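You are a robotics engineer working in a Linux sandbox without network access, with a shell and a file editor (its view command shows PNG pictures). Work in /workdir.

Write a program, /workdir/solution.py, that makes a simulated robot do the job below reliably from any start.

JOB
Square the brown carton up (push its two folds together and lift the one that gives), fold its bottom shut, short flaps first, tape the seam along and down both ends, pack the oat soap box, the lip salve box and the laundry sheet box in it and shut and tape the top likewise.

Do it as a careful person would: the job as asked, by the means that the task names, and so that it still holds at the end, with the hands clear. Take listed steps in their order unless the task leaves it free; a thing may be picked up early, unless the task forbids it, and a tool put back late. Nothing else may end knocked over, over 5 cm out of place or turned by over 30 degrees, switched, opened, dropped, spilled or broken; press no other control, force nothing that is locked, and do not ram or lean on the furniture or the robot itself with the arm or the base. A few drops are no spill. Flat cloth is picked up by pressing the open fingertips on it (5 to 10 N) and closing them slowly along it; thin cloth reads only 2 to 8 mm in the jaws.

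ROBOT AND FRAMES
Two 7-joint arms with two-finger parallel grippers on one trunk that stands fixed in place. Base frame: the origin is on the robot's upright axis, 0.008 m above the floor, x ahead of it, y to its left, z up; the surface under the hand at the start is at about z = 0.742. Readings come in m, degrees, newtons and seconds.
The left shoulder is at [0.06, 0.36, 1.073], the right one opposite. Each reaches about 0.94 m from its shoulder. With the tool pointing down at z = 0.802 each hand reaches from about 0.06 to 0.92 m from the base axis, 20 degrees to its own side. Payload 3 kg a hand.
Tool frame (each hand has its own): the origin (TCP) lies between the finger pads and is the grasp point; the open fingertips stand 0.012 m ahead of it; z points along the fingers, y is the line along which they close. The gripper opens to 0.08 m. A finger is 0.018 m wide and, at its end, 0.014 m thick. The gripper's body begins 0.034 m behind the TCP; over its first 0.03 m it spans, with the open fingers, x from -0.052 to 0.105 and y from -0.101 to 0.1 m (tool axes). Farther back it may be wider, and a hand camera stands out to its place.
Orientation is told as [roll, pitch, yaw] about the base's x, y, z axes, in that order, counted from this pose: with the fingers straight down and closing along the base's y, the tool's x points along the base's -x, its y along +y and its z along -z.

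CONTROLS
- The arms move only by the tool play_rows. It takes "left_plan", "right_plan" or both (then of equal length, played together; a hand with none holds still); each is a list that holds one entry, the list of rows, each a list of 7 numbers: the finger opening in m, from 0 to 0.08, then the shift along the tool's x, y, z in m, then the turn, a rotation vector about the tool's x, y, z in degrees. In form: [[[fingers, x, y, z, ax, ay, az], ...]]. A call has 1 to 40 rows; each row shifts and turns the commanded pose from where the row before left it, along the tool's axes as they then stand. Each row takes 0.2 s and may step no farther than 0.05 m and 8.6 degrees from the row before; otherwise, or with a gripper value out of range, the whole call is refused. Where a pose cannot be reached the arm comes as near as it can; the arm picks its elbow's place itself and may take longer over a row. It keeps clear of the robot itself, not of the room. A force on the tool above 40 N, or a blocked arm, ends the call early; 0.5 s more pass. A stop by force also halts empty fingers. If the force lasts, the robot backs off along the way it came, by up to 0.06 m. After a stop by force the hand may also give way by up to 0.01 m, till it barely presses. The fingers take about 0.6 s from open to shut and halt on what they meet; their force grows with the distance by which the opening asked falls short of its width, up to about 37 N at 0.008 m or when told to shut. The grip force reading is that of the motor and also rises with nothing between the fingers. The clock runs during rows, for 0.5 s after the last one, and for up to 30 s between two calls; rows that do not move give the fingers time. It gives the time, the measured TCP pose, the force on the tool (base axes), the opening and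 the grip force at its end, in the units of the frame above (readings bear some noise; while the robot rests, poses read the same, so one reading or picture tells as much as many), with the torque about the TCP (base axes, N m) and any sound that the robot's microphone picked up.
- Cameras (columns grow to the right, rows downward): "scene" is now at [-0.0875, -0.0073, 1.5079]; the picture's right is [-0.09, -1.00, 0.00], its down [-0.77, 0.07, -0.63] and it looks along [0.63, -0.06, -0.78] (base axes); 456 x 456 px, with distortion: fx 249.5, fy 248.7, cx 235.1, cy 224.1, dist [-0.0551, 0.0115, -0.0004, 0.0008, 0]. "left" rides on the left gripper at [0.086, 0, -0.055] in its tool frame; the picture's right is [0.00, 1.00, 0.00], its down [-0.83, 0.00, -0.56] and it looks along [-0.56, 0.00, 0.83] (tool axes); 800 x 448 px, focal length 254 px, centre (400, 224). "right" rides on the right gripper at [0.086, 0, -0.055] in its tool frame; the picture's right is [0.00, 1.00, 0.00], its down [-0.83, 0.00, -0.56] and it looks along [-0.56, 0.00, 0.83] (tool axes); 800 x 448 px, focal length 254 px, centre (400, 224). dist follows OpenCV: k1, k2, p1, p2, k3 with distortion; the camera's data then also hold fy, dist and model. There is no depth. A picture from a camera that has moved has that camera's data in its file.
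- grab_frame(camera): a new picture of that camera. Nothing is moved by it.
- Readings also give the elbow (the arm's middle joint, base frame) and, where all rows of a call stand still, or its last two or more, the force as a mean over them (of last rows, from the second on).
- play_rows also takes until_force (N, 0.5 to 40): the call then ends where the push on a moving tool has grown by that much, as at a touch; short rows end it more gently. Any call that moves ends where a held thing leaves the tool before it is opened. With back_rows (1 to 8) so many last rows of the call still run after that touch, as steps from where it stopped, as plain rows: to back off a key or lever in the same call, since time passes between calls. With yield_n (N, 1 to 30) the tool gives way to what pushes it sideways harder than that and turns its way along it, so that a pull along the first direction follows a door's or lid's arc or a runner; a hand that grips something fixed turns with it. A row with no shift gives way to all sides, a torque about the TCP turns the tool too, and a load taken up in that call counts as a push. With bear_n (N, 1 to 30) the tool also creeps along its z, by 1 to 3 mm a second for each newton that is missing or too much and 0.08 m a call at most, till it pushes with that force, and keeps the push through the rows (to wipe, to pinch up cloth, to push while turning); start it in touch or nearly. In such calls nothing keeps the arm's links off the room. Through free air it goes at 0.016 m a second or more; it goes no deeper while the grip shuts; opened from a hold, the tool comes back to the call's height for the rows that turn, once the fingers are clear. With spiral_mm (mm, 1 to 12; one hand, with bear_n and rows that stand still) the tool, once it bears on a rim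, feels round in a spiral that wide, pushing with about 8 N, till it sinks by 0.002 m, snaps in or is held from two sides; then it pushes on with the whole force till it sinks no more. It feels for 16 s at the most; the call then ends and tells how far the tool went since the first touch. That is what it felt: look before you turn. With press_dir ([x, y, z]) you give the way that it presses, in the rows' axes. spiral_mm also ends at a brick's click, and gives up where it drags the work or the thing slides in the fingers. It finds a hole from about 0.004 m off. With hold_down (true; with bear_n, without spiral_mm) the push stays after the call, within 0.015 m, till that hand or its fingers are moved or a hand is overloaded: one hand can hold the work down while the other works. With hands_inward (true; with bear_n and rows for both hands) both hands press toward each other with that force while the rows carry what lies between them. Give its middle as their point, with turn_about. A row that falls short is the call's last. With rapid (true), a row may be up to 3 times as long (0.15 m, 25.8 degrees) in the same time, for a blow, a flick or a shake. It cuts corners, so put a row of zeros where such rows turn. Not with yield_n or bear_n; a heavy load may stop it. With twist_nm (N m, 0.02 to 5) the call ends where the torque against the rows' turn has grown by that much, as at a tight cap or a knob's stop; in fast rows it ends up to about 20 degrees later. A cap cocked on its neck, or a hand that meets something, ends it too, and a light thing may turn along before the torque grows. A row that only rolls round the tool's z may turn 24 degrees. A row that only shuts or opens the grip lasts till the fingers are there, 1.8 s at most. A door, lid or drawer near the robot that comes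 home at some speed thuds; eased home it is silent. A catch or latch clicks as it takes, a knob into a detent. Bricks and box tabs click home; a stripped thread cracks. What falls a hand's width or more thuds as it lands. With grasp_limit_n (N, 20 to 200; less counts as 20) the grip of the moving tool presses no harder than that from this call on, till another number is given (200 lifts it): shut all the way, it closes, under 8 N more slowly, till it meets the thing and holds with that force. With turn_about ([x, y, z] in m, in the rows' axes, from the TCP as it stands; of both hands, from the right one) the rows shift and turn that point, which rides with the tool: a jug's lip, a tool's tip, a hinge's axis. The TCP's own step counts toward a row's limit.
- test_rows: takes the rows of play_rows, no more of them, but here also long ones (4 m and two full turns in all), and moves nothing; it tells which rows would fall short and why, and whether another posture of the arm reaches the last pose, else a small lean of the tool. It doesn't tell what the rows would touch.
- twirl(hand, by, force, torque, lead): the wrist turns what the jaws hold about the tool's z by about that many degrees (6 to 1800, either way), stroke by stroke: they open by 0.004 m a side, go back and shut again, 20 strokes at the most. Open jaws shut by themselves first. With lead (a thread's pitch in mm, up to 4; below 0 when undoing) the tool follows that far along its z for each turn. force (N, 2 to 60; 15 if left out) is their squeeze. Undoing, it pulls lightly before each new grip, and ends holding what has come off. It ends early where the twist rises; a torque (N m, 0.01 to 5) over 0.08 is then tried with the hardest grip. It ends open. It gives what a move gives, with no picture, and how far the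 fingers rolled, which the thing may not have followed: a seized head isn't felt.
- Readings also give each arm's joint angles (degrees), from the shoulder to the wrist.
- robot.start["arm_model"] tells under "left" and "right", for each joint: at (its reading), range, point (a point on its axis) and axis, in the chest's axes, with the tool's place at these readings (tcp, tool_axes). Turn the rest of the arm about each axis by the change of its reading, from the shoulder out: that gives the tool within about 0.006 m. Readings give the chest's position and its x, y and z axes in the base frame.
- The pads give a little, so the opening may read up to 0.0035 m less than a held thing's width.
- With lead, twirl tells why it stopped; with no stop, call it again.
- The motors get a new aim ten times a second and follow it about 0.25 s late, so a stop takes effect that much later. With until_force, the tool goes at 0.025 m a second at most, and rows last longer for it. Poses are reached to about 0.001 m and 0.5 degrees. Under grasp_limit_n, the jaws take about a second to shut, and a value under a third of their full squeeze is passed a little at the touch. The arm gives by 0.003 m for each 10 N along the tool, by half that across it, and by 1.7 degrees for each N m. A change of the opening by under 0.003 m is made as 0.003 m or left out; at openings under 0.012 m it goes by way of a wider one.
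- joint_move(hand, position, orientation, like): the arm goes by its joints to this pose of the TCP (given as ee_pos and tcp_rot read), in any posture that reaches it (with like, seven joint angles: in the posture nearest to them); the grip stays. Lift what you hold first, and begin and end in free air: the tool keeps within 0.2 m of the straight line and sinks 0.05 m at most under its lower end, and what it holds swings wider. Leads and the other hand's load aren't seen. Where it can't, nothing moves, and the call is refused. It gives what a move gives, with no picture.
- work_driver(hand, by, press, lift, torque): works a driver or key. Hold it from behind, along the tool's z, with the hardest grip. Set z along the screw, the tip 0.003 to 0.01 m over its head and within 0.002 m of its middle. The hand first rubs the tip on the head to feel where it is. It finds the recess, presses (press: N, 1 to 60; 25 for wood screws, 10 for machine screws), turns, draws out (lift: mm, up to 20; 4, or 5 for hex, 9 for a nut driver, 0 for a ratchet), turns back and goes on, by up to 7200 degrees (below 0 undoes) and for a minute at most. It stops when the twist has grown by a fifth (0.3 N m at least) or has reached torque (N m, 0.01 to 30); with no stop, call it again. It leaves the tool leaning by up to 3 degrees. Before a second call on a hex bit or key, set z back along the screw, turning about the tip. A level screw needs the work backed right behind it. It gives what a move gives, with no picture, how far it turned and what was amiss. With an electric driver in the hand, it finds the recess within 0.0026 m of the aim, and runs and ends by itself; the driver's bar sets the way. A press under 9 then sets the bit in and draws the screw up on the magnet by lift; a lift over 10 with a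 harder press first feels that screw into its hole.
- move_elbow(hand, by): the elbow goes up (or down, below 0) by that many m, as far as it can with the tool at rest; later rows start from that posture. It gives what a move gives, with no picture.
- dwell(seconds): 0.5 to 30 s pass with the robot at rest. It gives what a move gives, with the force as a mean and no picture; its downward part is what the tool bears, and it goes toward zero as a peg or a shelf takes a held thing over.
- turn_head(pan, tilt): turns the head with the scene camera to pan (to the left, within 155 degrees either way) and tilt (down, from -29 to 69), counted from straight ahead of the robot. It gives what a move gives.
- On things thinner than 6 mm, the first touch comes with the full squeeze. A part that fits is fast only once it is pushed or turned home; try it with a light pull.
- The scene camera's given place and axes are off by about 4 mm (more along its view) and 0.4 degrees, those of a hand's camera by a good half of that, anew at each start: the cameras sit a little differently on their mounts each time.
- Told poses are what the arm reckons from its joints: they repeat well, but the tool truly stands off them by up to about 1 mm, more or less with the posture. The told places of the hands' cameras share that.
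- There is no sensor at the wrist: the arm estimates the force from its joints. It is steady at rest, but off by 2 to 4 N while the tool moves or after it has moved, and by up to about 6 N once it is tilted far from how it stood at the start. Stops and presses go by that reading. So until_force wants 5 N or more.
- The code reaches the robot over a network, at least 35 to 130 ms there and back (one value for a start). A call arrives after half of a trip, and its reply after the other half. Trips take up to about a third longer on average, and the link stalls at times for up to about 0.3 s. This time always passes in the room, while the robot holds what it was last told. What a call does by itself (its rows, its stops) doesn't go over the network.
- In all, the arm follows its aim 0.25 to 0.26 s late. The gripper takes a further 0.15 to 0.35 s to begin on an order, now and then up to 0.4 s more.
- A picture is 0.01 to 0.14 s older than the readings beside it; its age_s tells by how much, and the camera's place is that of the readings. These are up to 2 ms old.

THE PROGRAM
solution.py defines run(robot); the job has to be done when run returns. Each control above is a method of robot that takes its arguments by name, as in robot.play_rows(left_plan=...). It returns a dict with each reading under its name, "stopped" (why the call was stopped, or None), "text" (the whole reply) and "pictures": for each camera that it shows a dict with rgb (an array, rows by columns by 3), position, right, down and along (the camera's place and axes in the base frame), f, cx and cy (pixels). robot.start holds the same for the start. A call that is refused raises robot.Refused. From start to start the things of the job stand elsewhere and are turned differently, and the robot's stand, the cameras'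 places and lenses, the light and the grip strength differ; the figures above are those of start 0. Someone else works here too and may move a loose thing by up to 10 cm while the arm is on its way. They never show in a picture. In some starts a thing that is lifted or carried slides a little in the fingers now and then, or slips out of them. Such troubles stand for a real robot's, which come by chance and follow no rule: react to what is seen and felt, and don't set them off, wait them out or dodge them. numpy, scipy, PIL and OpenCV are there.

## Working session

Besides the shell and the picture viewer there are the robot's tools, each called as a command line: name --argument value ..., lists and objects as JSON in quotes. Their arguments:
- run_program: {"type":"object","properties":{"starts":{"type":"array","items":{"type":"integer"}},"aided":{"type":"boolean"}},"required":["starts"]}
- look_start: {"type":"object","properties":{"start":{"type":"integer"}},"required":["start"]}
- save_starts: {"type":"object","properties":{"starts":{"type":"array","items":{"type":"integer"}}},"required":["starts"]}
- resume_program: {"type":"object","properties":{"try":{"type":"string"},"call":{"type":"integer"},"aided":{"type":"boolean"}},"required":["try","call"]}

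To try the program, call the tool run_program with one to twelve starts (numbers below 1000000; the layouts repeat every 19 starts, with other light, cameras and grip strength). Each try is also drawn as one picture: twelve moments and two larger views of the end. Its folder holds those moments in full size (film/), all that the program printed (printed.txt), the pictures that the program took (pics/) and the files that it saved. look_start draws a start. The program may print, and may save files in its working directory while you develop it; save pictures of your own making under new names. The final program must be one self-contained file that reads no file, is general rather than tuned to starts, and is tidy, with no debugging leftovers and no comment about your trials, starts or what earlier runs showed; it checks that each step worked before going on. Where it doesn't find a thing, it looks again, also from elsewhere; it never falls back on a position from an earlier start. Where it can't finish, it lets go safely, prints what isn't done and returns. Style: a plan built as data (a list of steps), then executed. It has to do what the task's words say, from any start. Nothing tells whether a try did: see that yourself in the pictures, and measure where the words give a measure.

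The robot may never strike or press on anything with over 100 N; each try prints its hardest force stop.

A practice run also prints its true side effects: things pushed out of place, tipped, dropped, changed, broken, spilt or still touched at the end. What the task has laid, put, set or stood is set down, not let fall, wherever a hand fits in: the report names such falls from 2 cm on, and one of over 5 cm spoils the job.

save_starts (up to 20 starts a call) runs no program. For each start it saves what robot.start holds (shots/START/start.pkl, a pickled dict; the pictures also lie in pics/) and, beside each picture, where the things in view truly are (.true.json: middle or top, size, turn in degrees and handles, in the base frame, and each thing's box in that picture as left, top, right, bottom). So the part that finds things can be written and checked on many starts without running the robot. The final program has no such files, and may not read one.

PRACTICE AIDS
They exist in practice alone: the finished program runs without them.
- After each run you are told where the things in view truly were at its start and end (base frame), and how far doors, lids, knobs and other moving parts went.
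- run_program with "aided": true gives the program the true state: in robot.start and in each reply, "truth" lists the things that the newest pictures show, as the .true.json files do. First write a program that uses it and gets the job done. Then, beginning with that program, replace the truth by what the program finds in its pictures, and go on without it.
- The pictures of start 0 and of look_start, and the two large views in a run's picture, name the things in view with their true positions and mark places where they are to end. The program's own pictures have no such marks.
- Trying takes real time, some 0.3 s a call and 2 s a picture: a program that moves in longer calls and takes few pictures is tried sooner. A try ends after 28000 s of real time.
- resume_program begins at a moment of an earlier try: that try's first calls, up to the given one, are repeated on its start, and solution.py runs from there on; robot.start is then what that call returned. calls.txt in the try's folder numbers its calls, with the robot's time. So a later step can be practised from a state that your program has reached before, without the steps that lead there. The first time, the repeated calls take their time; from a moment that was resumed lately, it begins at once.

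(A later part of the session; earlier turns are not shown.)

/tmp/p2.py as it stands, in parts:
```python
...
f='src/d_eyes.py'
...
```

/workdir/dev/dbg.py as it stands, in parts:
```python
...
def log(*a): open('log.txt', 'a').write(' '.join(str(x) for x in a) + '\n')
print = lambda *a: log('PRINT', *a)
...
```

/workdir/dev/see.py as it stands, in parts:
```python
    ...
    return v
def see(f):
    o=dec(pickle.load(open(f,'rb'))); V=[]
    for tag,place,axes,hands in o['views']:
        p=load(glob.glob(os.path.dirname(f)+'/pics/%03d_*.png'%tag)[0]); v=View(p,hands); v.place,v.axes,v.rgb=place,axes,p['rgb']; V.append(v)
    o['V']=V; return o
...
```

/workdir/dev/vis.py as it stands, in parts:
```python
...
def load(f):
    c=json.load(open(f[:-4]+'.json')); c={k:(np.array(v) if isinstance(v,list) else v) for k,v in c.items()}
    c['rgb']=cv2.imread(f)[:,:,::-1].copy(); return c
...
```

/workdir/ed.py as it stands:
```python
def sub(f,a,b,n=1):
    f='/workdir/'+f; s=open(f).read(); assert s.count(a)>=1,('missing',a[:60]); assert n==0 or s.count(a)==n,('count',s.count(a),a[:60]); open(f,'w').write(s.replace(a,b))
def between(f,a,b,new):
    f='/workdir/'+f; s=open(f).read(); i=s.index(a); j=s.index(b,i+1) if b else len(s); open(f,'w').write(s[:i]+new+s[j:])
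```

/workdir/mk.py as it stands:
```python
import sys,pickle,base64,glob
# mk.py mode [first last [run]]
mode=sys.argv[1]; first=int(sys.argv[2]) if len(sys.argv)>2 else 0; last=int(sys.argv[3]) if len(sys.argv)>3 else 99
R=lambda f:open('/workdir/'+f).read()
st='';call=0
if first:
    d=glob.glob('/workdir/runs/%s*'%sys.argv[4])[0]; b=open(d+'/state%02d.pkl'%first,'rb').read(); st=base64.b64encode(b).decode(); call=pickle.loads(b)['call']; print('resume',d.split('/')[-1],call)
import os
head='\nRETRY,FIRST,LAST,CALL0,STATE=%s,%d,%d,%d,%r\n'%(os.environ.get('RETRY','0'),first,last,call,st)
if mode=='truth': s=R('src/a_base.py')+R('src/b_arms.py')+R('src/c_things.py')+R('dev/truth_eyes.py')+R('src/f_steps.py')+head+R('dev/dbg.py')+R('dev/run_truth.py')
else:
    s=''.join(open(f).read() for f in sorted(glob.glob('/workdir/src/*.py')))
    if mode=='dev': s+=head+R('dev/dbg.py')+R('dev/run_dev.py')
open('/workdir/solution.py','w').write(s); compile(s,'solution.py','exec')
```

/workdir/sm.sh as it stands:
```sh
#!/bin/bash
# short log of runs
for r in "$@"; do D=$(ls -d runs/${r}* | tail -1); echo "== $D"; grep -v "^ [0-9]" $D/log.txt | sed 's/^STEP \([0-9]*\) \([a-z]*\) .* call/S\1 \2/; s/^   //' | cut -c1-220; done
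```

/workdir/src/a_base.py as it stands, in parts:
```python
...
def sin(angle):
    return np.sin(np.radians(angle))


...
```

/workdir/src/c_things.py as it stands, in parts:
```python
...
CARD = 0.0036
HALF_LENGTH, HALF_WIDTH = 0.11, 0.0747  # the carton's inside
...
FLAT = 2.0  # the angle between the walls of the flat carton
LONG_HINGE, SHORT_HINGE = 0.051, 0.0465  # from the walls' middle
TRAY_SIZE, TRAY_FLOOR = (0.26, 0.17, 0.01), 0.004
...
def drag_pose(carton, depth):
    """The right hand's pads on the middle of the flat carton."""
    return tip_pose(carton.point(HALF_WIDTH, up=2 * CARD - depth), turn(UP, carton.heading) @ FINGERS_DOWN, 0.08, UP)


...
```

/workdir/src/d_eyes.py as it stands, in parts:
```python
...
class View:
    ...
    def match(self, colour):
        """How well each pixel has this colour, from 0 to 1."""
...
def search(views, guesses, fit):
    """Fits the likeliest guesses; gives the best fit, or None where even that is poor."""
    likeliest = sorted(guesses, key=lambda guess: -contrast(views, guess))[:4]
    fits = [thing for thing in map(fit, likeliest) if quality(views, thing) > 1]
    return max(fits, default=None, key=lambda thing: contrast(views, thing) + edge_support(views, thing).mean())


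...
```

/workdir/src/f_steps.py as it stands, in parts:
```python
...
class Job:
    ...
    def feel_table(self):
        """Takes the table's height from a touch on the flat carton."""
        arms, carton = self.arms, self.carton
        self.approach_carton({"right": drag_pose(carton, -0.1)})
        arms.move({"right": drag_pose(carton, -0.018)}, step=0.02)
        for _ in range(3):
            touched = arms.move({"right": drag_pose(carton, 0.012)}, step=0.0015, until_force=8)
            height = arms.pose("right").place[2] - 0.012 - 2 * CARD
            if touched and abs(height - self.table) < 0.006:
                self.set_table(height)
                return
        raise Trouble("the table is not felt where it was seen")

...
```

View /workdir/m.png

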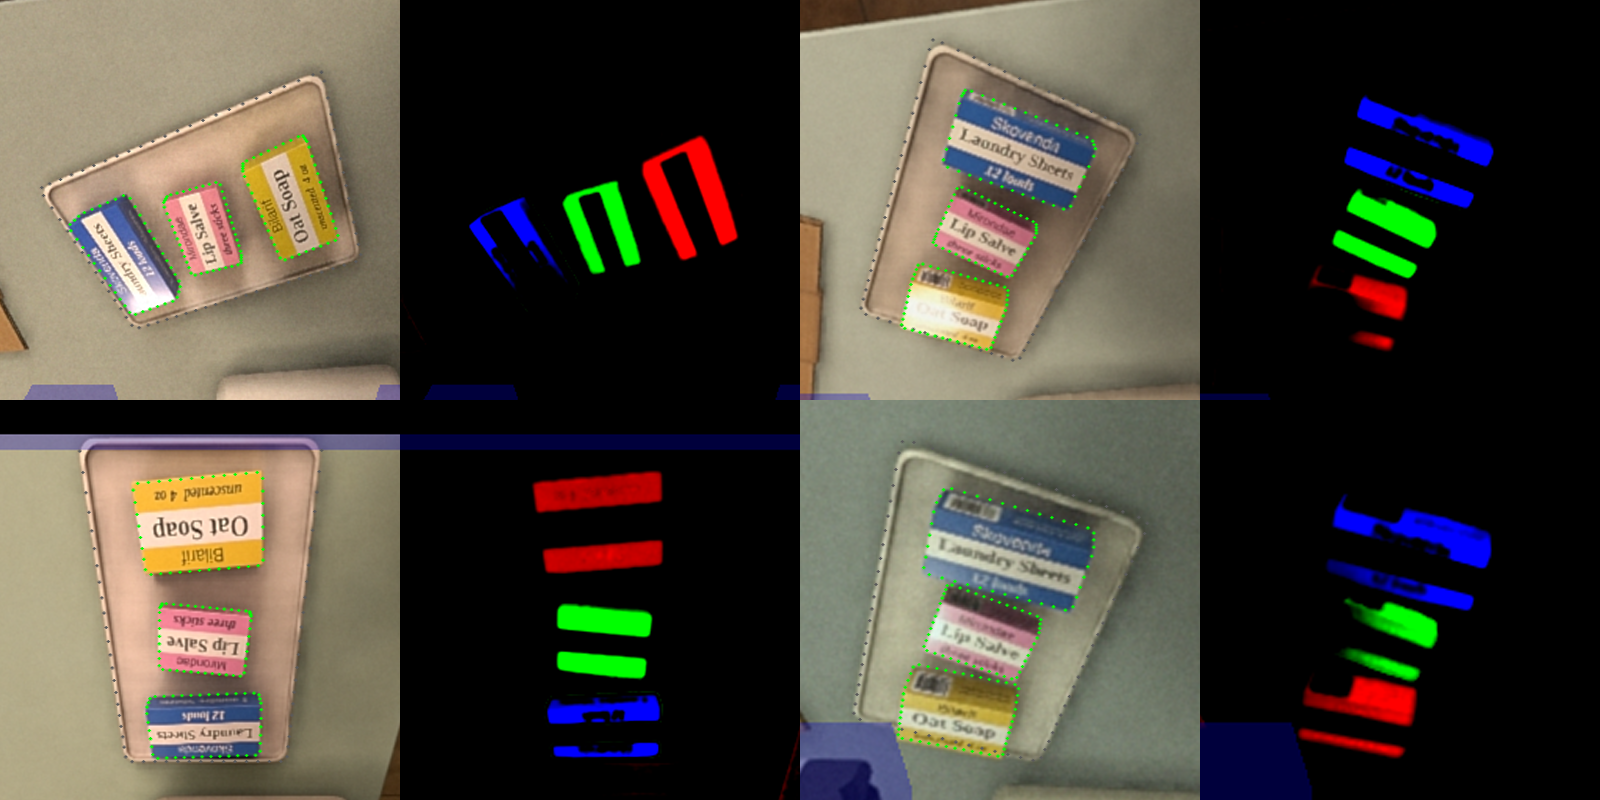

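```bash
cd /workdir && ls runs | tail -3; ls runs/035*/ runs/035*/pics; cat runs/035*/calls.txt | tr '\n' ';'
```

```text
032_start0
033_start0
035_start1
runs/035_start1/:
calls.txt
film
film.png
log.txt
pics
printed.txt
see003_box2.pkl
see003_carton0.pkl
see003_gun1.pkl
see006_box3.pkl
see006_box4.pkl
see006_box5.pkl
see008_carton6.pkl
solution.py
state00.pkl
state01.pkl

runs/035_start1/pics:
000_left.json
000_left.png
000_right.json
000_right.png
000_scene.json
000_scene.png
002_left.json
002_left.png
003_right.json
003_right.png
007_left.json
007_left.png
010_right.json
010_right.png
016_scene.json
016_scene.png
017_left.json
017_left.png
018_right.json
018_right.png
1 3.6 s play_rows;2 3.7 s grab_frame;3 3.8 s grab_frame;4 6.6 s play_rows;5 10.2 s play_rows;6 10.3 s grab_frame;7 14.5 s play_rows;8 14.6 s grab_frame;9 16.3 s play_rows;10 19.4 s play_rows;11 20.9 s play_rows;12 22.2 s play_rows;13 22.3 s grab_frame;14 22.4 s grab_frame;15 22.5 s grab_frame;
```

```bash
cd /workdir && python3 - <<'E'
import sys; sys.path.insert(0,'/workdir')
from ed import *
sub('dev/see.py',"p=load(glob.glob(os.path.dirname(f)+'/pics/%03d_*.png'%tag)[0])","p=load(picfile(os.path.dirname(f),tag))")
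sub('dev/see.py',"def see(f):","""def picfile(d,tag):
    P=sorted(glob.glob(d+'/pics/*.png'),key=lambda p:int(os.path.basename(p).split('_')[0])); C=[int(l.split()[0]) for l in open(d+'/calls.txt') if 'grab_frame' in l]
    return dict(zip(C[::-1],P[::-1]))[tag]
def see(f):""")
sub('src/c_things.py','up=2 * CARD - depth','up=FLAT_TOP - depth')
sub('src/c_things.py','LONG_HINGE, SHORT_HINGE =','FLAT_TOP = 2 * CARD + 2 * HALF_WIDTH * sin(FLAT)\nLONG_HINGE, SHORT_HINGE =')
sub('src/f_steps.py','- 0.012 - 2 * CARD','- 0.012 - FLAT_TOP')
E
rm m.png; FULL=1 python3 dev/see.py 035:3:box 035:6:box 035:8; python3 mk.py dev
```

```text
(no output)
```

View /workdir/m.png

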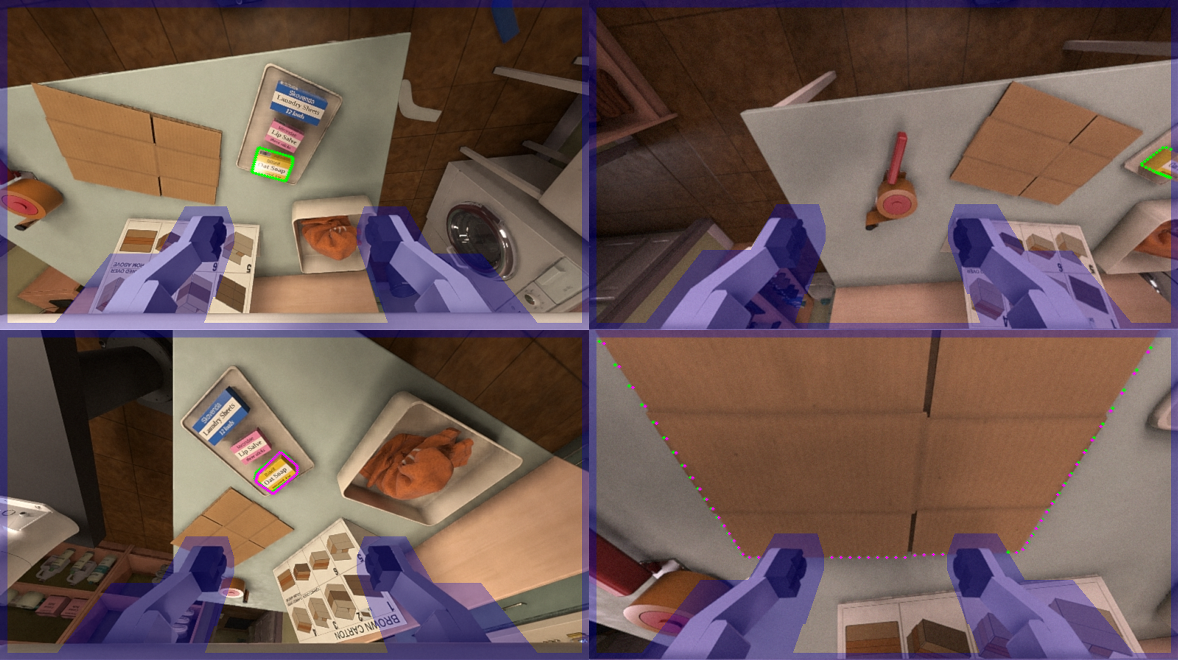

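run_program --starts '[1,9,16]' --aided true

```text
start 1: the program ran to its end; ended at 310 s after 123 calls; force stops 0; side effects: none; picture: runs/036_start1/film.png
truly, at the start (base frame, m): brown carton middle [0.622, -0.04, 0.761], turned -107.0 degrees; oat soap box middle [0.616, 0.213, 0.78], turned 71.0 degrees; brown carton inside top [0.58, -0.026, 0.838], turned -107.0 degrees; lip salve box middle [0.539, 0.246, 0.775], turned 62.0 degrees; laundry sheet box middle [0.466, 0.277, 0.779], turned 69.0 degrees; brown carton back top flap middle [0.663, -0.209, 0.77], turned to 0.0 degrees (shut 90.0, open 0.0); brown carton back wall middle [0.578, -0.183, 0.77], turned to 178.0 degrees (shut 90.0, open 0.0); brown carton back bottom flap middle [0.493, -0.156, 0.77], turned to 0.0 degrees (shut 90.0, open 0.0); brown carton front top flap middle [0.707, -0.066, 0.761], turned to 0.0 degrees (shut 90.0, open 0.0); brown carton right bottom flap middle [0.487, -0.191, 0.764], turned to -0.0 degrees (shut 90.0, open 0.0); brown carton left top flap middle [0.714, -0.031, 0.768], turned to 0.0 degrees (shut 90.0, open 0.0); brown carton left wall middle [0.633, -0.006, 0.768], turned to 2.0 degrees (shut 90.0, open 0.0); brown carton front bottom flap middle [0.538, -0.013, 0.761], turned to 0.0 degrees (shut 90.0, open 0.0); brown carton left bottom flap middle [0.552, 0.019, 0.768], turned to 0.0 degrees (shut 90.0, open 0.0); toiletries tray middle [0.543, 0.244, 0.765], turned 67.0 degrees; carton leaflet middle [0.948, -0.066, 0.892], turned -95.0 degrees
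truly, at the end (base frame, m): brown carton middle [0.644, -0.198, 0.886], turned 21.0 degrees; oat soap box middle [0.616, 0.213, 0.78], turned 71.0 degrees; brown carton inside top [0.617, -0.127, 0.931], turned 21.0 degrees; lip salve box middle [0.539, 0.246, 0.775], turned 62.0 degrees; laundry sheet box middle [0.466, 0.277, 0.779], turned 69.0 degrees; brown carton front bottom flap middle [0.631, -0.163, 0.937], turned to 90.2 degrees (shut 90.0, open 0.0); brown carton back bottom flap middle [0.605, -0.089, 0.937], turned to 90.3 degrees (shut 90.0, open 0.0); brown carton left bottom flap middle [0.549, -0.153, 0.933], turned to 90.0 degrees (shut 90.0, open 0.0); brown carton right bottom flap middle [0.687, -0.099, 0.933], turned to 90.0 degrees (shut 90.0, open 0.0); brown carton back wall middle [0.592, -0.054, 0.886], turned to 91.0 degrees (shut 90.0, open 0.0); brown carton left wall middle [0.513, -0.166, 0.886], turned to 89.0 degrees (shut 90.0, open 0.0); brown carton right wall middle [0.723, -0.086, 0.886], turned to 89.0 degrees (shut 90.0, open 0.0); brown carton front top flap middle [0.644, -0.198, 0.797], turned to 1.0 degrees (shut 90.0, open 0.0); brown carton back top flap middle [0.592, -0.054, 0.797], turned to 0.8 degrees (shut 90.0, open 0.0); brown carton left top flap middle [0.513, -0.166, 0.801], turned to 0.0 degrees (shut 90.0, open 0.0)
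truly, parts that move: brown carton back top flap turns from 90 (shut) to 0 (open) degrees: 0 at the start, -0.1 to 0.9 on the way, 0.8 at the end; brown carton back wall turns from 90 (shut) to 0 (open) degrees: 178 at the start, 46.1 to 178 on the way, 91 at the end; brown carton back bottom flap turns from 90 (shut) to 0 (open) degrees: 0 at the start, -1.5 to 90.3 on the way, 90.3 at the end; brown carton front top flap turns from 90 (shut) to 0 (open) degrees: 0 at the start, -0.1 to 1 on the way, 1 at the end; brown carton right bottom flap turns from 90 (shut) to 0 (open) degrees: -0 at the start, -0 to 139.4 on the way, 90 at the end; brown carton left top flap turns from 90 (shut) to 0 (open) degrees: 0 at the start, 0 to 0 on the way, 0 at the end; brown carton left wall turns from 90 (shut) to 0 (open) degrees: 2 at the start, 2 to 133.9 on the way, 89 at the end; brown carton front bottom flap turns from 90 (shut) to 0 (open) degrees: 0 at the start, -1 to 90.2 on the way, 90.2 at the end

start 9: the program ran to its end; ended at 368 s after 143 calls; force stops 0; side effects: none; picture: runs/036_start9/film.png
truly, at the start (base frame, m): brown carton middle [0.628, -0.282, 0.753], turned -63.0 degrees; oat soap box middle [0.67, 0.023, 0.771], turned -10.0 degrees; brown carton inside top [0.589, -0.302, 0.829], turned -63.0 degrees; lip salve box middle [0.691, 0.104, 0.766], turned -19.0 degrees; laundry sheet box middle [0.711, 0.182, 0.77], turned -12.0 degrees; toiletries tray middle [0.69, 0.1, 0.756], turned -14.0 degrees; brown carton back bottom flap middle [0.618, -0.456, 0.762], turned to 0.0 degrees (shut 90.0, open 0.0); brown carton front bottom flap middle [0.549, -0.323, 0.753], turned to 0.0 degrees (shut 90.0, open 0.0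); brown carton left bottom flap middle [0.537, -0.29, 0.759], turned to 0.0 degrees (shut 90.0, open 0.0); brown carton back wall middle [0.697, -0.416, 0.762], turned to 178.0 degrees (shut 90.0, open 0.0); brown carton left wall middle [0.612, -0.251, 0.759], turned to 2.0 degrees (shut 90.0, open 0.0); brown carton back top flap middle [0.776, -0.375, 0.762], turned to 0.0 degrees (shut 90.0, open 0.0); brown carton front top flap middle [0.707, -0.242, 0.753], turned to 0.0 degrees (shut 90.0, open 0.0); brown carton left top flap middle [0.688, -0.212, 0.759], turned to 0.0 degrees (shut 90.0, open 0.0); red tape gun middle [0.667, -0.62, 0.78], turned 21.0 degrees; orange t-shirt middle [1.004, 0.213, 0.787], its own corners (two of the hem, then the upper outer ends) [[1.005, 0.134, 0.756], [1.0, 0.206, 0.756], [1.104, 0.258, 0.756], [0.925, 0.161, 0.756]], the middle of its top edge [1.03, 0.296, 0.76], 21% lying open
truly, at the end (base frame, m): brown carton middle [0.621, -0.278, 0.877], turned 10.0 degrees; oat soap box middle [0.67, 0.023, 0.771], turned -10.0 degrees; brown carton inside top [0.607, -0.203, 0.922], turned 10.0 degrees; lip salve box middle [0.691, 0.104, 0.766], turned -19.0 degrees; laundry sheet box middle [0.711, 0.182, 0.77], turned -12.0 degrees; brown carton front bottom flap middle [0.614, -0.241, 0.928], turned to 90.3 degrees (shut 90.0, open 0.0); brown carton back bottom flap middle [0.607, -0.164, 0.928], turned to 90.3 degrees (shut 90.0, open 0.0); brown carton left bottom flap middle [0.538, -0.217, 0.924], turned to 90.0 degrees (shut 90.0, open 0.0); brown carton right bottom flap middle [0.683, -0.188, 0.924], turned to 90.0 degrees (shut 90.0, open 0.0); brown carton back wall middle [0.6, -0.126, 0.877], turned to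 92.4 degrees (shut 90.0, open 0.0); brown carton left wall middle [0.5, -0.222, 0.877], turned to 87.6 degrees (shut 90.0, open 0.0); brown carton right wall middle [0.72, -0.182, 0.877], turned to 87.6 degrees (shut 90.0, open 0.0); brown carton front top flap middle [0.621, -0.278, 0.789], turned to 1.0 degrees (shut 90.0, open 0.0); brown carton back top flap middle [0.6, -0.127, 0.789], turned to 0.8 degrees (shut 90.0, open 0.0); brown carton left top flap middle [0.5, -0.222, 0.793], turned to 0.0 degrees (shut 90.0, open 0.0)
truly, parts that move: brown carton back bottom flap turns from 90 (shut) to 0 (open) degrees: 0 at the start, -1.5 to 90.3 on the way, 90.3 at the end; brown carton front bottom flap turns from 90 (shut) to 0 (open) degrees: 0 at the start, -1.2 to 90.3 on the way, 90.3 at the end; brown carton left bottom flap turns from 90 (shut) to 0 (open) degrees: 0 at the start, 0 to 147.7 on the way, 90 at the end; brown carton back wall turns from 90 (shut) to 0 (open) degrees: 178 at the start, 46.1 to 178 on the way, 92.4 at the end; brown carton left wall turns from 90 (shut) to 0 (open) degrees: 2 at the start, 2 to 133.9 on the way, 87.6 at the end; brown carton back top flap turns from 90 (shut) to 0 (open) degrees: 0 at the start, 0 to 1.1 on the way, 0.8 at the end; brown carton front top flap turns from 90 (shut) to 0 (open) degrees: 0 at the start, -0.1 to 1 on the way, 1 at the end; brown carton left top flap turns from 90 (shut) to 0 (open) degrees: 0 at the start, 0 to 0 on the way, 0 at the end

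start 16: the program ran to its end; ended at 323 s after 115 calls; force stops 0; side effects: care carton back bottom is still touched; care carton front bottom is still touched; picture: runs/036_start16/film.png
truly, at the start (base frame, m): brown carton middle [0.672, -0.286, 0.756], turned -100.0 degrees; oat soap box middle [0.649, -0.081, 0.774], turned 14.0 degrees; brown carton inside top [0.628, -0.278, 0.832], turned -100.0 degrees; lip salve box middle [0.634, 0.001, 0.769], turned 5.0 degrees; laundry sheet box middle [0.621, 0.08, 0.773], turned 12.0 degrees; brown carton back bottom flap middle [0.559, -0.418, 0.765], turned to 0.0 degrees (shut 90.0, open 0.0); brown carton front bottom flap middle [0.585, -0.271, 0.756], turned to 0.0 degrees (shut 90.0, open 0.0); brown carton left bottom flap middle [0.594, -0.237, 0.762], turned to 0.0 degrees (shut 90.0, open 0.0); brown carton right bottom flap middle [0.557, -0.454, 0.758], turned to -0.0 degrees (shut 90.0, open 0.0); brown carton back wall middle [0.647, -0.433, 0.765], turned to 178.0 degrees (shut 90.0, open 0.0); brown carton left wall middle [0.678, -0.251, 0.762], turned to 2.0 degrees (shut 90.0, open 0.0); brown carton back top flap middle [0.734, -0.448, 0.765], turned to 0.0 degrees (shut 90.0, open 0.0); brown carton front top flap middle [0.76, -0.301, 0.756], turned to 0.0 degrees (shut 90.0, open 0.0); brown carton left top flap middle [0.762, -0.265, 0.762], turned to 0.0 degrees (shut 90.0, open 0.0); toiletries tray middle [0.635, -0.003, 0.759], turned 10.0 degrees
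truly, at the end (base frame, m): brown carton middle [0.6, -0.327, 0.88], turned 10.0 degrees; oat soap box middle [0.649, -0.078, 0.774], turned 14.0 degrees; brown carton inside top [0.586, -0.252, 0.925], turned 10.0 degrees; lip salve box middle [0.635, 0.005, 0.769], turned 5.0 degrees; laundry sheet box middle [0.621, 0.083, 0.773], turned 12.0 degrees; brown carton left bottom flap middle [0.517, -0.266, 0.927], turned to 90.0 degrees (shut 90.0, open 0.0); brown carton left wall middle [0.479, -0.271, 0.88], turned to 87.4 degrees (shut 90.0, open 0.0); brown carton front bottom flap middle [0.593, -0.29, 0.931], turned to 90.1 degrees (shut 90.0, open 0.0); brown carton back bottom flap middle [0.586, -0.212, 0.931], turned to 90.3 degrees (shut 90.0, open 0.0); brown carton back wall middle [0.579, -0.175, 0.88], turned to 92.6 degrees (shut 90.0, open 0.0); brown carton right bottom flap middle [0.662, -0.237, 0.927], turned to 90.0 degrees (shut 90.0, open 0.0); brown carton left top flap middle [0.479, -0.271, 0.796], turned to 0.0 degrees (shut 90.0, open 0.0); brown carton front top flap middle [0.6, -0.327, 0.792], turned to 0.5 degrees (shut 90.0, open 0.0); brown carton back top flap middle [0.579, -0.175, 0.792], turned to 0.4 degrees (shut 90.0, open 0.0); brown carton right top flap middle [0.7, -0.232, 0.796], turned to -0.0 degrees (shut 90.0, open 0.0); toiletries tray middle [0.635, 0.001, 0.759], turned 10.0 degrees
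truly, parts that move: brown carton back bottom flap turns from 90 (shut) to 0 (open) degrees: 0 at the start, -1.5 to 90.3 on the way, 90.3 at the end; brown carton front bottom flap turns from 90 (shut) to 0 (open) degrees: 0 at the start, -1.5 to 90.1 on the way, 90.1 at the end; brown carton left bottom flap turns from 90 (shut) to 0 (open) degrees: 0 at the start, 0 to 147.2 on the way, 90 at the end; brown carton right bottom flap turns from 90 (shut) to 0 (open) degrees: -0 at the start, -0 to 147.9 on the way, 90 at the end; brown carton back wall turns from 90 (shut) to 0 (open) degrees: 178 at the start, 45.8 to 178 on the way, 92.6 at the end; brown carton left wall turns from 90 (shut) to 0 (open) degrees: 2 at the start, 2 to 134.2 on the way, 87.4 at the end; brown carton back top flap turns from 90 (shut) to 0 (open) degrees: 0 at the start, 0 to 0.5 on the way, 0.4 at the end; brown carton front top flap turns from 90 (shut) to 0 (open) degrees: 0 at the start, 0 to 0.6 on the way, 0.5 at the end
```

```bash
cd /workdir; ./sm.sh $(ls runs | tail -3)
```

```text
== runs/036_start16
S0 find 0 t0
SEE 3 carton r0.45 true (672,-286,754) -9.7 lyi c2.0 f0,0,0,0 err 0,-4,4/-0.3 c0 f0,0,0,0 q0.88,0.81
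SEE 3 gun r0.5 (656,-704,758) 1.5 q0.84,0.94
SEE 3 box r0.35 true (649,-81,758) 14.0 err 2,-2,4/1.1 q0.31,0.93
SEE 3 box r0.35 true (634,1,758) 5.0 err NONE 
SEE 6 box r0.35 true (634,1,758) 5.0 err 1,-1,4/0.2 q0.49,0.96
SEE 6 box r0.35 true (621,80,758) 12.0 err NONE 
SEE 9 box r0.35 true (621,80,758) 12.0 err -0,-1,4/-0.5 q0.59,0.99
table 0.7576 edge (426,-339,758) -6.0 true 0.7540
S1 feel 9 t16
SEE 11 carton r0 true (672,-286,754) -9.7 lyi c2.0 f0,0,0,0 err NONE 
SEE 14 carton r0.25 true (672,-286,754) -9.7 lyi c2.0 f0,0,0,0 err -0,-1,4/-0.0 c0 f0,0,0,0 q0.89,0.89
table 0.7544 edge (426,-339,754) -6.0 true 0.7540
S2 draw 17 t40
CHOSE ['(573,-270,754) -9.7 lyi c2.0 f0,0,0,0', '(569,-295,754) -9.7 lyi c2.0 f0,0,0,0'] m18#4 1s
SEE 23 carton r0.25 true (672,-286,754) -9.7 lyi c2.0 f0,0,0,0 err -100,-6,0/-0.2 c0 f0,0,0,0 q0.79,0.90
S3 square 23 t58
SEE 27 carton r0.25 true (672,-286,754) -9.7 lyi c2.0 f0,0,0,0 err -100,-5,0/-0.1 c0 f0,0,0,0 q0.80,0.92
SEE 30 carton r0 true (573,-288,754) -9.7 lyi c2.0 f0,0,0,0 err 0,-2,0/0.2 c0 f0,0,0,0 q0.75,0.70
SEE 42 carton r0.25 true (572,-296,754) -10.2 lyi c90.8 f0,0,0,0 err -1,-0,0/-0.2 c-0 f0,0,0,0 q0.77,0.94
S4 stand 42 t125
CHOSE (597,-249,754) 80.0 inv c90.0 f0,0,0,0 m17#0 0s
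SEE 45 carton r0 true (572,-296,754) -10.2 lyi c90.8 f0,0,0,0 err 0,-2,0/-0.1 c0 f0,0,0,0 q0.72,0.87
SEE 52 carton r0.25 true (591,-248,754) 80.3 inv c86.3 f0,-0,0,0 err -1,-1,0/-0.4 c1 f0,0,-0,-0 q0.72,0.87
S5 place 52 t147
CHOSE [] m22#5 0s
S6 fold 52 t147
SEE 55 carton r0 true (591,-248,754) 80.3 inv c86.3 f0,-0,0,0 err 0,0,0/0.1 c-0 f0,0,-0,-0 q0.76,0.91
SEE 61 carton r0.25 true (590,-247,754) 79.3 inv c87.6 f84,86,-2,-2 err -1,-2,0/-0.3 c1 f-1,-1,2,2 q0.76,0.81
SEE 64 carton r0 true (590,-247,754) 79.3 inv c87.6 f84,86,-2,-2 err 1,-0,0/0.4 c-0 f-0,-1,2,2 q0.65,0.80
SEE 70 carton r0.25 true (589,-247,754) 79.5 inv c88.0 f89,90,-2,-1 err -0,-2,0/-0.5 c1 f-1,-1,2,1 q0.77,0.80
S7 fold 70 t228
SEE 73 carton r0 true (589,-247,754) 79.5 inv c88.0 f89,90,-2,-1 err -1,-1,0/-0.1 c0 f-26,-26,2,1 q0.81,0.74
SEE 80 carton r0.25 true (589,-248,754) 79.3 inv c87.4 f89,90,50,48 err -1,-1,0/-0.2 c1 f-1,-1,1,28 q0.75,0.87
S8 turn 80 t251
CHOSE [0.0, 100.0, 0.0] m17#8 1s
SEE 83 carton r0 true (589,-248,754) 79.3 inv c87.4 f89,90,50,48 err -1,-1,0/0.2 c-1 f-1,-1,16,18 q0.82,0.72
SEE 88 carton r0.25 true (589,-250,754) 100.0 inv c87.4 f89,90,50,48 err -1,-1,0/-0.4 c0 f-1,-1,0,-0 q0.79,0.91
S9 tape 88 t265
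SEE 91 carton r0 true (589,-250,754) 100.0 inv c87.4 f89,90,50,48 err -0,1,0/0.2 c-2 f-1,-1,-2,-0 q0.80,0.84
SEE 94 gun r0.16 true (656,-705,754) 2.0 err NONE 
SEE 96 gun r0.45 true (656,-705,754) 2.0 err 0,1,0/0.5 q0.88,0.96
SEE 98 gun r0.16 true (656,-705,754) 2.0 err NONE 
SEE 100 gun r0.45 true (656,-705,754) 2.0 err 0,1,0/0.6 q0.88,0.95
SEE 102 gun r0.16 true (656,-705,754) 2.0 err NONE 
SEE 104 gun r0.45 true (656,-705,754) 2.0 err -0,1,0/0.4 q0.88,0.95
SEE 106 gun r0.16 true (656,-705,754) 2.0 err NONE 
SEE 108 gun r0.45 true (656,-705,754) 2.0 err 0,2,0/0.6 q0.88,0.96
SEE 110 gun r0.16 true (656,-705,754) 2.0 err NONE 
SEE 112 gun r0.45 true (656,-705,754) 2.0 err -0,1,0/0.3 q0.87,0.95
TROUBLE 9 [('tape', 1337), ('take_gun', 1347), ('hover', 1117)] the tape gun does not stay in its place
STOPPED
== runs/036_start16
S0 find 0 t0
SEE 3 carton r0.45 true (672,-286,754) -9.7 lyi c2.0 f0,0,0,0 err 0,-4,4/-0.3 c0 f0,0,0,0 q0.88,0.81
SEE 3 gun r0.5 (656,-704,758) 1.5 q0.84,0.94
SEE 3 box r0.35 true (649,-81,758) 14.0 err 2,-2,4/1.1 q0.31,0.93
SEE 3 box r0.35 true (634,1,758) 5.0 err NONE 
SEE 6 box r0.35 true (634,1,758) 5.0 err 1,-1,4/0.2 q0.49,0.96
SEE 6 box r0.35 true (621,80,758) 12.0 err NONE 
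SEE 9 box r0.35 true (621,80,758) 12.0 err -0,-1,4/-0.5 q0.59,0.99
table 0.7576 edge (426,-339,758) -6.0 true 0.7540
S1 feel 9 t16
SEE 11 carton r0 true (672,-286,754) -9.7 lyi c2.0 f0,0,0,0 err NONE 
SEE 14 carton r0.25 true (672,-286,754) -9.7 lyi c2.0 f0,0,0,0 err -0,-1,4/-0.0 c0 f0,0,0,0 q0.89,0.89
table 0.7544 edge (426,-339,754) -6.0 true 0.7540
S2 draw 17 t40
CHOSE ['(573,-270,754) -9.7 lyi c2.0 f0,0,0,0', '(569,-295,754) -9.7 lyi c2.0 f0,0,0,0'] m18#4 1s
SEE 23 carton r0.25 true (672,-286,754) -9.7 lyi c2.0 f0,0,0,0 err -100,-6,0/-0.2 c0 f0,0,0,0 q0.79,0.90
S3 square 23 t58
SEE 27 carton r0.25 true (672,-286,754) -9.7 lyi c2.0 f0,0,0,0 err -100,-5,0/-0.1 c0 f0,0,0,0 q0.80,0.92
SEE 30 carton r0 true (573,-288,754) -9.7 lyi c2.0 f0,0,0,0 err 0,-2,0/0.2 c0 f0,0,0,0 q0.75,0.70
SEE 42 carton r0.25 true (572,-296,754) -10.2 lyi c90.8 f0,0,0,0 err -1,-0,0/-0.2 c-0 f0,0,0,0 q0.77,0.94
S4 stand 42 t125
CHOSE (597,-249,754) 80.0 inv c90.0 f0,0,0,0 m17#0 0s
SEE 45 carton r0 true (572,-296,754) -10.2 lyi c90.8 f0,0,0,0 err 0,-2,0/-0.1 c0 f0,0,0,0 q0.72,0.87
SEE 52 carton r0.25 true (591,-248,754) 80.3 inv c86.3 f0,-0,0,0 err -1,-1,0/-0.4 c1 f0,0,-0,-0 q0.72,0.87
S5 place 52 t147
CHOSE [] m22#5 0s
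S6 fold 52 t147
SEE 55 carton r0 true (591,-248,754) 80.3 inv c86.3 f0,-0,0,0 err 0,0,0/0.1 c-0 f0,0,-0,-0 q0.76,0.91
SEE 61 carton r0.25 true (590,-247,754) 79.3 inv c87.6 f84,86,-2,-2 err -1,-2,0/-0.3 c1 f-1,-1,2,2 q0.76,0.81
SEE 64 carton r0 true (590,-247,754) 79.3 inv c87.6 f84,86,-2,-2 err 1,-0,0/0.4 c-0 f-0,-1,2,2 q0.65,0.80
SEE 70 carton r0.25 true (589,-247,754) 79.5 inv c88.0 f89,90,-2,-1 err -0,-2,0/-0.5 c1 f-1,-1,2,1 q0.77,0.80
S7 fold 70 t228
SEE 73 carton r0 true (589,-247,754) 79.5 inv c88.0 f89,90,-2,-1 err -1,-1,0/-0.1 c0 f-26,-26,2,1 q0.81,0.74
SEE 80 carton r0.25 true (589,-248,754) 79.3 inv c87.4 f89,90,50,48 err -1,-1,0/-0.2 c1 f-1,-1,1,28 q0.75,0.87
S8 turn 80 t251
CHOSE [0.0, 100.0, 0.0] m17#8 1s
SEE 83 carton r0 true (589,-248,754) 79.3 inv c87.4 f89,90,50,48 err -1,-1,0/0.2 c-1 f-1,-1,16,18 q0.82,0.72
SEE 88 carton r0.25 true (589,-250,754) 100.0 inv c87.4 f89,90,50,48 err -1,-1,0/-0.4 c0 f-1,-1,0,-0 q0.79,0.91
S9 tape 88 t265
SEE 91 carton r0 true (589,-250,754) 100.0 inv c87.4 f89,90,50,48 err -0,1,0/0.2 c-2 f-1,-1,-2,-0 q0.80,0.84
SEE 94 gun r0.16 true (656,-705,754) 2.0 err NONE 
SEE 96 gun r0.45 true (656,-705,754) 2.0 err 0,1,0/0.5 q0.88,0.96
SEE 98 gun r0.16 true (656,-705,754) 2.0 err NONE 
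SEE 100 gun r0.45 true (656,-705,754) 2.0 err 0,1,0/0.6 q0.88,0.95
SEE 102 gun r0.16 true (656,-705,754) 2.0 err NONE 
SEE 104 gun r0.45 true (656,-705,754) 2.0 err -0,1,0/0.4 q0.88,0.95
SEE 106 gun r0.16 true (656,-705,754) 2.0 err NONE 
SEE 108 gun r0.45 true (656,-705,754) 2.0 err 0,2,0/0.6 q0.88,0.96
SEE 110 gun r0.16 true (656,-705,754) 2.0 err NONE 
SEE 112 gun r0.45 true (656,-705,754) 2.0 err -0,1,0/0.3 q0.87,0.95
TROUBLE 9 [('tape', 1337), ('take_gun', 1347), ('hover', 1117)] the tape gun does not stay in its place
STOPPED
== runs/036_start9
S0 find 0 t0
SEE 3 carton r0.45 true (628,-282,751) 27.1 lyi c2.0 f0,0,0,0 err 2,-1,-1/-0.1 c0 f0,0,0,0 q0.87,0.95
SEE 3 gun r0.5 true (638,-650,751) 21.0 err 2,-1,-1/-0.0 q0.82,0.94
SEE 3 box r0.35 true (670,23,755) -10.0 err 2,2,-1/-2.3 q0.32,0.93
SEE 3 box r0.35 true (691,104,755) -19.0 err 2,1,-1/-0.6 q0.36,0.92
SEE 3 box r0.35 true (711,182,755) -12.0 err 2,1,-1/-0.8 q0.34,0.95
table 0.7497 edge (450,-342,750) -2.0 true 0.7510
S1 feel 3 t3
SEE 5 carton r0 true (628,-282,751) 27.1 lyi c2.0 f0,0,0,0 err 2,-0,-1/-0.0 c0 f0,0,0,0 q0.79,0.77
table 0.7514 edge (450,-342,751) -2.0 true 0.7510
S2 draw 7 t13
CHOSE ['(615,-292,751) 21.0 lyi c2.0 f0,0,0,0', '(577,-200,751) 15.0 lyi c2.0 f0,0,0,0'] m18#7 0s
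SEE 12 carton r0.25 true (580,-209,751) 16.9 lyi c2.0 f0,0,0,0 err -1,0,0/0.1 c0 f0,0,0,0 q0.86,0.95
CHOSE ['(579,-209,751) 17.0 lyi c2.0 f0,0,0,0', '(572,-185,751) 17.0 lyi c2.0 f0,0,0,0'] m19#4 0s
SEE 15 carton r0 true (580,-209,751) 16.9 lyi c2.0 f0,0,0,0 err 0,-1,0/-0.1 c0 f0,0,0,0 q0.89,0.92
SEE 20 carton r0.25 true (574,-189,751) 16.6 lyi c2.0 f0,0,0,0 err -0,1,0/0.3 c0 f0,0,0,0 q0.85,0.92
S3 square 20 t39
SEE 23 carton r0.25 true (574,-189,751) 16.6 lyi c2.0 f0,0,0,0 err -0,1,0/0.3 c0 f0,0,0,0 q0.84,0.93
SEE 26 carton r0 true (574,-189,751) 16.6 lyi c2.0 f0,0,0,0 err -0,-2,0/0.4 c0 f0,0,0,0 q0.81,0.75
SEE 39 carton r0.25 true (574,-189,751) 16.6 lyi c90.4 f0,0,0,0 err 1,-3,0/0.2 c0 f0,0,0,0 q0.76,0.99
S4 stand 39 t103
CHOSE (618,-130,751) 70.0 inv c90.0 f0,0,0,0 m16#1 0s
SEE 42 carton r0 true (576,-192,751) 16.6 lyi c90.4 f0,0,0,0 err 0,0,0/-0.2 c-1 f0,0,0,0 q0.45,0.92
SEE 49 carton r0.25 true (613,-128,751) 70.1 inv c86.9 f0,-0,0,-0 err -1,1,0/-0.4 c2 f0,0,0,0 q0.57,0.86
S5 place 49 t125
CHOSE [] m26#5 0s
S6 fold 49 t125
SEE 52 carton r0 true (613,-128,751) 70.1 inv c86.9 f0,-0,0,-0 err 0,1,0/0.1 c0 f0,0,0,0 q0.73,0.79
SEE 59 carton r0.25 true (612,-127,751) 69.7 inv c87.8 f85,85,-1,-2 err 0,1,0/-0.7 c2 f-1,1,1,2 q0.65,0.81
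SEE 62 carton r0 true (612,-127,751) 69.7 inv c87.8 f85,85,-1,-2 err -0,0,0/-0.0 c-0 f1,0,1,2 q0.56,0.78
SEE 69 carton r0.25 true (612,-128,751) 69.7 inv c87.9 f90,88,-1,-2 err 0,1,0/-0.2 c1 f-1,0,1,2 q0.64,0.81
S7 fold 69 t214
SEE 72 carton r0 true (612,-128,751) 69.7 inv c87.9 f90,88,-1,-2 err -1,0,0/-0.0 c-0 f-26,-25,1,2 q0.63,0.76
SEE 79 carton r0.25 true (610,-127,751) 69.5 inv c87.8 f90,88,48,49 err 1,0,0/0.1 c1 f-1,-0,2,-1 q0.72,0.90
S8 turn 79 t239
CHOSE [-0.04, 100.0, -0.04] m16#9 1s
SEE 82 carton r0 true (610,-127,751) 69.5 inv c87.8 f90,88,48,49 err 2,0,0/0.1 c1 f-1,-0,-13,17 q0.66,0.76
SEE 87 carton r0.25 true (609,-203,751) 99.9 inv c87.6 f90,89,48,49 err 0,0,0/-0.2 c0 f-1,-0,2,-0 q0.76,0.91
S9 tape 87 t257
SEE 90 carton r0 true (609,-203,751) 99.9 inv c87.6 f90,89,48,49 err 1,0,0/0.5 c-1 f-1,-0,-2,0 q0.80,0.85
SEE 93 gun r0.16 true (638,-650,751) 21.0 err NONE 
SEE 95 gun r0.45 true (638,-650,751) 21.0 err -0,2,0/0.3 q0.79,0.97
SEE 97 gun r0.16 true (638,-650,751) 21.0 err 1,0,0/0.7 q0.84,0.83
SEE 140 carton r0.25 true (610,-202,751) 100.2 inv c87.6 f90,90,90,90 err -0,0,0/-0.5 c0 f0,0,-8,-6 q0.83,0.79
TROUBLE 9 [('tape', 1343)] the tape does not hold all along
STOPPED
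```

```bash
cd /workdir && cat > sm.py <<'E'
import sys,glob,re
for a in sys.argv[1:]:
  for d in sorted(glob.glob('/workdir/runs/%s*'%a)):
    out=[]; st='?'
    try: L=open(d+'/log.txt').read().split('\n')
    except FileNotFoundError: print('==',d[14:],open(d+'/printed.txt').read()[:700]); continue
    for l in L:
        if l.startswith('STEP'): st=l.split()[1]
        elif l.startswith('   SEE'):
            w=l.split(); m=re.search(r'err (\S+)/(\S+)(?: c(\S+) f(\S+))?',l); tag='s%s#%s %s%s'%(st,w[1],w[2],'0' if w[3]=='r0' else '')
            if 'NONE' in l: out.append(tag+' NONE')
            elif m:
                e=max(abs(float(x)) for x in m[1].split(',')[:2]); f=max(abs(float(x)) for x in (m[4] or '0').split(','))
                if e>4 or abs(float(m[2]))>(4 if w[2]=='box' else 1.5) or (w[3]!='r0' and (f>6 or abs(float(m[3] or 0))>4)): out.append(tag+' '+m[0][4:])
        elif l.startswith('   CHOSE'):
            m=re.search(r'm(-?\d+)#\d+ (\d+)s',l)
            if int(m[1])<11 or int(m[2])>8: out.append('s%s chose %s'%(st,m[0]))
        elif l.startswith('   table') and st=='1':
            m=re.search(r'table (\S+) .* true (\S+)',l)
            if m and abs(float(m[1])-float(m[2]))>0.0015: out.append(l.strip())
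        elif re.match(r' \d+ t',l):
            F=[float(x) for f in re.findall(r'F (\S+)',l) for x in f.split(',')]; x=re.sub(r'.*q [-0-9,]*| \d+ t\d+','',l).strip(); x=re.sub(r'heard: (rip|snap|, )*$','',x)
            if 'as was asked' in x: x=''
            if x or (F and max(map(abs,F))>27): out.append('s%s#%s F%.0f %s'%(st,l.split()[0],max(map(abs,F),default=0),x[:110]))
        elif l.startswith(('TROUBLE','END','CRASH','NOTE','PRINT Not')): out.append(l[:200])
    print('==',d[14:],' | '.join(out))
    if any(l.startswith('CRASH') for l in L): print('\n'.join(L[-7:]))
E
python3 sm.py 036; cat > lg.sh <<'E'
#!/bin/bash
# lg.sh run first last
D=$(ls -d runs/${1}* | tail -1); [ -d runs/$1 ] && D=runs/$1
awk -v a=${2:-0} -v b=${3:-9999} '/^ [0-9]/{c=$1} /^   SEE/{c=$2} c>=a&&c<=b' $D/log.txt | { [ -n "$Q" ] && cat || sed 's/ q [-0-9,]*//g'; } | sed 's/the force on the tool//; s/heard: //; s/^ *//' | cut -c1-200
E
./lg.sh 036_start9 98 140; ./lg.sh 036_start1 85 120 | sed 's/| l [^|]*|/|/'
```

```text
== 036_start1 s0#3 box NONE | s2#15 carton -28,-14,0/-0.4 c0 f0,0,0,0 | s3#18 carton -28,-14,0/-0.4 c0 f0,0,0,0 | TROUBLE 9 [('tape', 1343)] the tape does not hold all along
== 036_start16 s0#3 box NONE | s0#6 box NONE | s1#11 carton0 NONE | s2#23 carton -100,-6,0/-0.2 c0 f0,0,0,0 | s3#27 carton -100,-5,0/-0.1 c0 f0,0,0,0 | s7#80 carton -1,-1,0/-0.2 c1 f-1,-1,1,28 | s9#94 gun NONE | s9#98 gun NONE | s9#102 gun NONE | s9#106 gun NONE | s9#110 gun NONE | TROUBLE 9 [('tape', 1337), ('take_gun', 1347), ('hover', 1117)] the tape gun does not stay in its place
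== 036_start9 s9#93 gun NONE | s9#140 carton -0,0,0/-0.5 c0 f0,0,-8,-6 | TROUBLE 9 [('tape', 1343)] the tape does not hold all along
98 t283 | l 537,-217,944 F 0,0,12 w58.6 | r 637,-651,781 F 0,0,1 w60.1
99 t284 | l 537,-217,944 F 0,0,12 w58.8 | r 637,-650,781 F -1,1,2 w22.1
100 t286 | l 537,-217,944 F 0,0,12 w58.8 | r 636,-651,880 F -2,0,-3 w22.1
101 t292 | l 537,-217,944 F -0,1,12 w58.8 | r 753,-180,1068 F 4,4,-2 w22.1
102 t293 | l 537,-217,944 F 0,0,12 w58.8 | r 742,-182,1068 F 4,4,-2 w22.1
103 t294 | l 537,-217,944 F -0,1,12 w58.8 | r 731,-184,1068 F 9,5,-4 w22.1 rip
104 t295 | l 537,-217,944 F -0,1,12 w58.8 | r 730,-184,1084 F 10,6,-4 w22.1
105 t296 | l 537,-217,944 F -0,1,12 w58.8 | r 729,-185,1084 F 10,6,-4 w22.1 rip
106 t297 | l 536,-217,944 F -1,1,12 w58.8 | r 729,-185,1100 F 8,5,-3 w22.1
107 t298 | l 536,-217,945 F -1,1,12 w58.8 | r 727,-185,1102 F 8,4,-4 w22.3 rip
108 t300 | l 537,-217,944 F 0,0,12 w58.8 | r 723,-185,1124 F 2,4,-1 w22.1
109 t301 | l 537,-217,944 F 1,0,11 w58.8 | r 704,-188,1125 F 6,4,9 w22.1 rip
110 t304 | l 537,-217,944 F 1,-0,11 w58.8 | r 666,-194,1125 F 7,6,10 w22.1 rip
111 t305 | l 536,-216,987 F -1,-0,-2 w60.1 | r 666,-194,1125 F 7,6,11 w22.1
112 t307 | l 509,-58,987 F 0,-1,-1 w60.1 | r 667,-194,1125 F 5,6,12 w22.1
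113 t311 | l 583,-42,987 F -2,1,-0 w80.0 | r 666,-194,1125 F 6,5,10 w22.1
114 t314 | l 600,-141,945 F -2,-1,11 w80.0 | r 666,-194,1125 F 6,6,10 w22.1
115 t317 | l 599,-141,945 F -2,-0,11 w80.0 | r 614,-202,1124 F 6,5,8 w22.1 rip, rip
116 t321 | l 599,-141,945 F -2,-0,11 w80.0 | r 550,-214,1119 F 6,6,10 w22.1 rip, rip
117 t324 | l 599,-141,945 F -3,1,12 w80.0 | r 487,-224,1109 F 4,4,5 w22.1 rip, rip
118 t327 | l 599,-141,945 F -3,0,11 w80.0 | r 426,-235,1097 F 4,4,6 w22.1 rip, rip
119 t329 | l 599,-141,945 F -3,0,11 w80.0 | r 395,-240,1089 F 5,5,5 w22.1 rip
120 t330 | l 600,-144,944 F -3,1,13 w80.0
121 t335 | l 600,-145,944 F -3,1,13 w80.0 | r 342,-249,1034 F 5,5,-3 w22.1
122 t336 | l 600,-145,944 F -3,1,13 w80.0 | r 349,-247,1032 F 2,5,-3 w22.1
123 t336 | l 601,-145,944 F -2,1,13 w80.0 | r 351,-248,1032 F 0,5,-3 w22.1 rip
124 t338 | l 601,-145,944 F -2,1,13 w80.0 | r 351,-247,1019 F 2,4,-3 w22.1
125 t338 | l 601,-144,944 F -2,1,13 w80.0 | r 352,-247,1019 F 0,4,-3 w22.1 rip
126 t340 | l 601,-144,944 F -2,1,13 w80.0 | r 353,-247,1003 F 1,5,-1 w22.3 rip
127 t341 | l 601,-144,944 F -2,1,13 w80.0 | r 385,-242,1034 F 4,4,-4 w22.3
128 t343 | l 601,-144,944 F -2,1,13 w80.0 | r 402,-239,1046 F 4,4,-4 w22.3
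129 t344 | l 601,-144,944 F -2,1,13 w80.0 | r 412,-237,1053 F 4,4,-2 w22.3
130 t344 | l 601,-144,944 F -2,1,14 w80.0 | r 424,-235,1058 F 3,5,-3 w22.3
131 t346 | l 601,-144,944 F -2,1,13 w80.0 | r 440,-232,1062 F 5,5,-3 w22.3
132 t347 | l 601,-144,944 F -2,2,13 w80.0 | r 390,-241,1062 F 6,6,-3 w22.3
133 t350 | l 601,-144,944 F -2,2,13 w80.0 | r 423,-439,1112 F 5,6,-3 w22.1 snap
134 t351 | l 600,-143,986 F -0,1,-1 w80.0
135 t357 | r 637,-651,809 F -1,2,-2 w22.1
136 t360 | r 638,-651,781 F 1,1,2 w22.1
137 t362 | r 637,-651,781 F 1,2,1 w60.1
138 t367 | l 558,-111,1191 F -0,1,-1 w80.0 | r 627,-309,1189 F 0,3,0 w80.0
SEE 140 carton r0.25 true (610,-202,751) 100.2 inv c87.6 f90,90,90,90 err -0,0,0/-0.5 c0 f0,0,-8,-6 q0.83,0.79
TROUBLE 9 [('tape', 1343)] the tape does not hold all along
STOPPED
85 t238 | r 734,-85,1110 F 6,-1,-6 w22.0
86 t238 | r 732,-86,1109 F 8,0,-5 w22.0 rip
87 t240 | r 726,-87,1132 F 3,-1,-5 w22.0
88 t242 | r 708,-94,1132 F 6,0,4 w22.0 rip
89 t244 | r 672,-106,1132 F 6,0,6 w22.0 rip
90 t246 | r 672,-106,1132 F 6,0,6 w22.0
91 t247 | r 672,-107,1132 F 5,-1,6 w22.0
92 t252 | l 563,28,996 F 0,2,5 w80.0
93 t255 | l 597,-67,953 F -2,-0,15 w80.0
94 t258 | r 623,-125,1132 F 8,-1,6 w22.0 rip, rip
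95 t261 | r 562,-147,1127 F 6,2,5 w22.0 rip, rip
96 t264 | r 501,-170,1118 F 6,2,1 w21.9 rip, rip
97 t268 | r 443,-191,1105 F 6,-2,3 w22.0 rip, rip
98 t270 | r 412,-201,1097 F 1,-2,-2 w22.0 rip
99 t271 | l 599,-70,952 F 0,4,18 w80.0
100 t275 | r 363,-220,1044 F 4,-0,-4 w22.0
101 t276 | r 371,-218,1042 F 3,-0,-4 w22.0
102 t277 | r 372,-217,1041 F 2,-0,-3 w22.0
103 t278 | r 373,-216,1041 F -0,-2,-4 w22.0 rip
104 t279 | r 374,-216,1028 F 0,-3,-3 w22.0 rip
105 t281 | r 373,-216,1012 F 0,-2,-2 w22.0
106 t281 | r 375,-216,1012 F -3,-4,-2 w22.0 rip
107 t283 | r 406,-204,1044 F 4,-2,-4 w22.0
108 t284 | r 422,-198,1055 F 4,-0,-4 w22.0
109 t285 | r 432,-195,1062 F 5,-1,-5 w22.0
110 t286 | r 443,-190,1067 F 4,-1,-7 w22.0
111 t287 | r 458,-184,1072 F 4,-4,-4 w22.0
112 t289 | r 411,-202,1071 F 3,0,-4 w22.0
113 t292 | r 480,-390,1121 F 2,0,-5 w22.0 snap
114 t293 | l 598,-69,994 F -1,2,2 w80.0
115 t299 | r 645,-477,817 F -0,-3,-5 w22.0
116 t302 | r 645,-477,789 F 2,-3,-2 w22.0
117 t303 | r 645,-476,786 F 1,-3,0 w60.0
118 t309 | r 637,-231,1197 F 2,-4,-1 w80.0
SEE 120 carton r0.25 true (618,-126,760) 111.1 inv c89.0 f90,90,90,90 err -0,-0,0/-0.2 c1 f0,0,2,-1 q0.89,0.86
TROUBLE 9 [('tape', 1343)] the tape does not hold all along
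STOPPED
```

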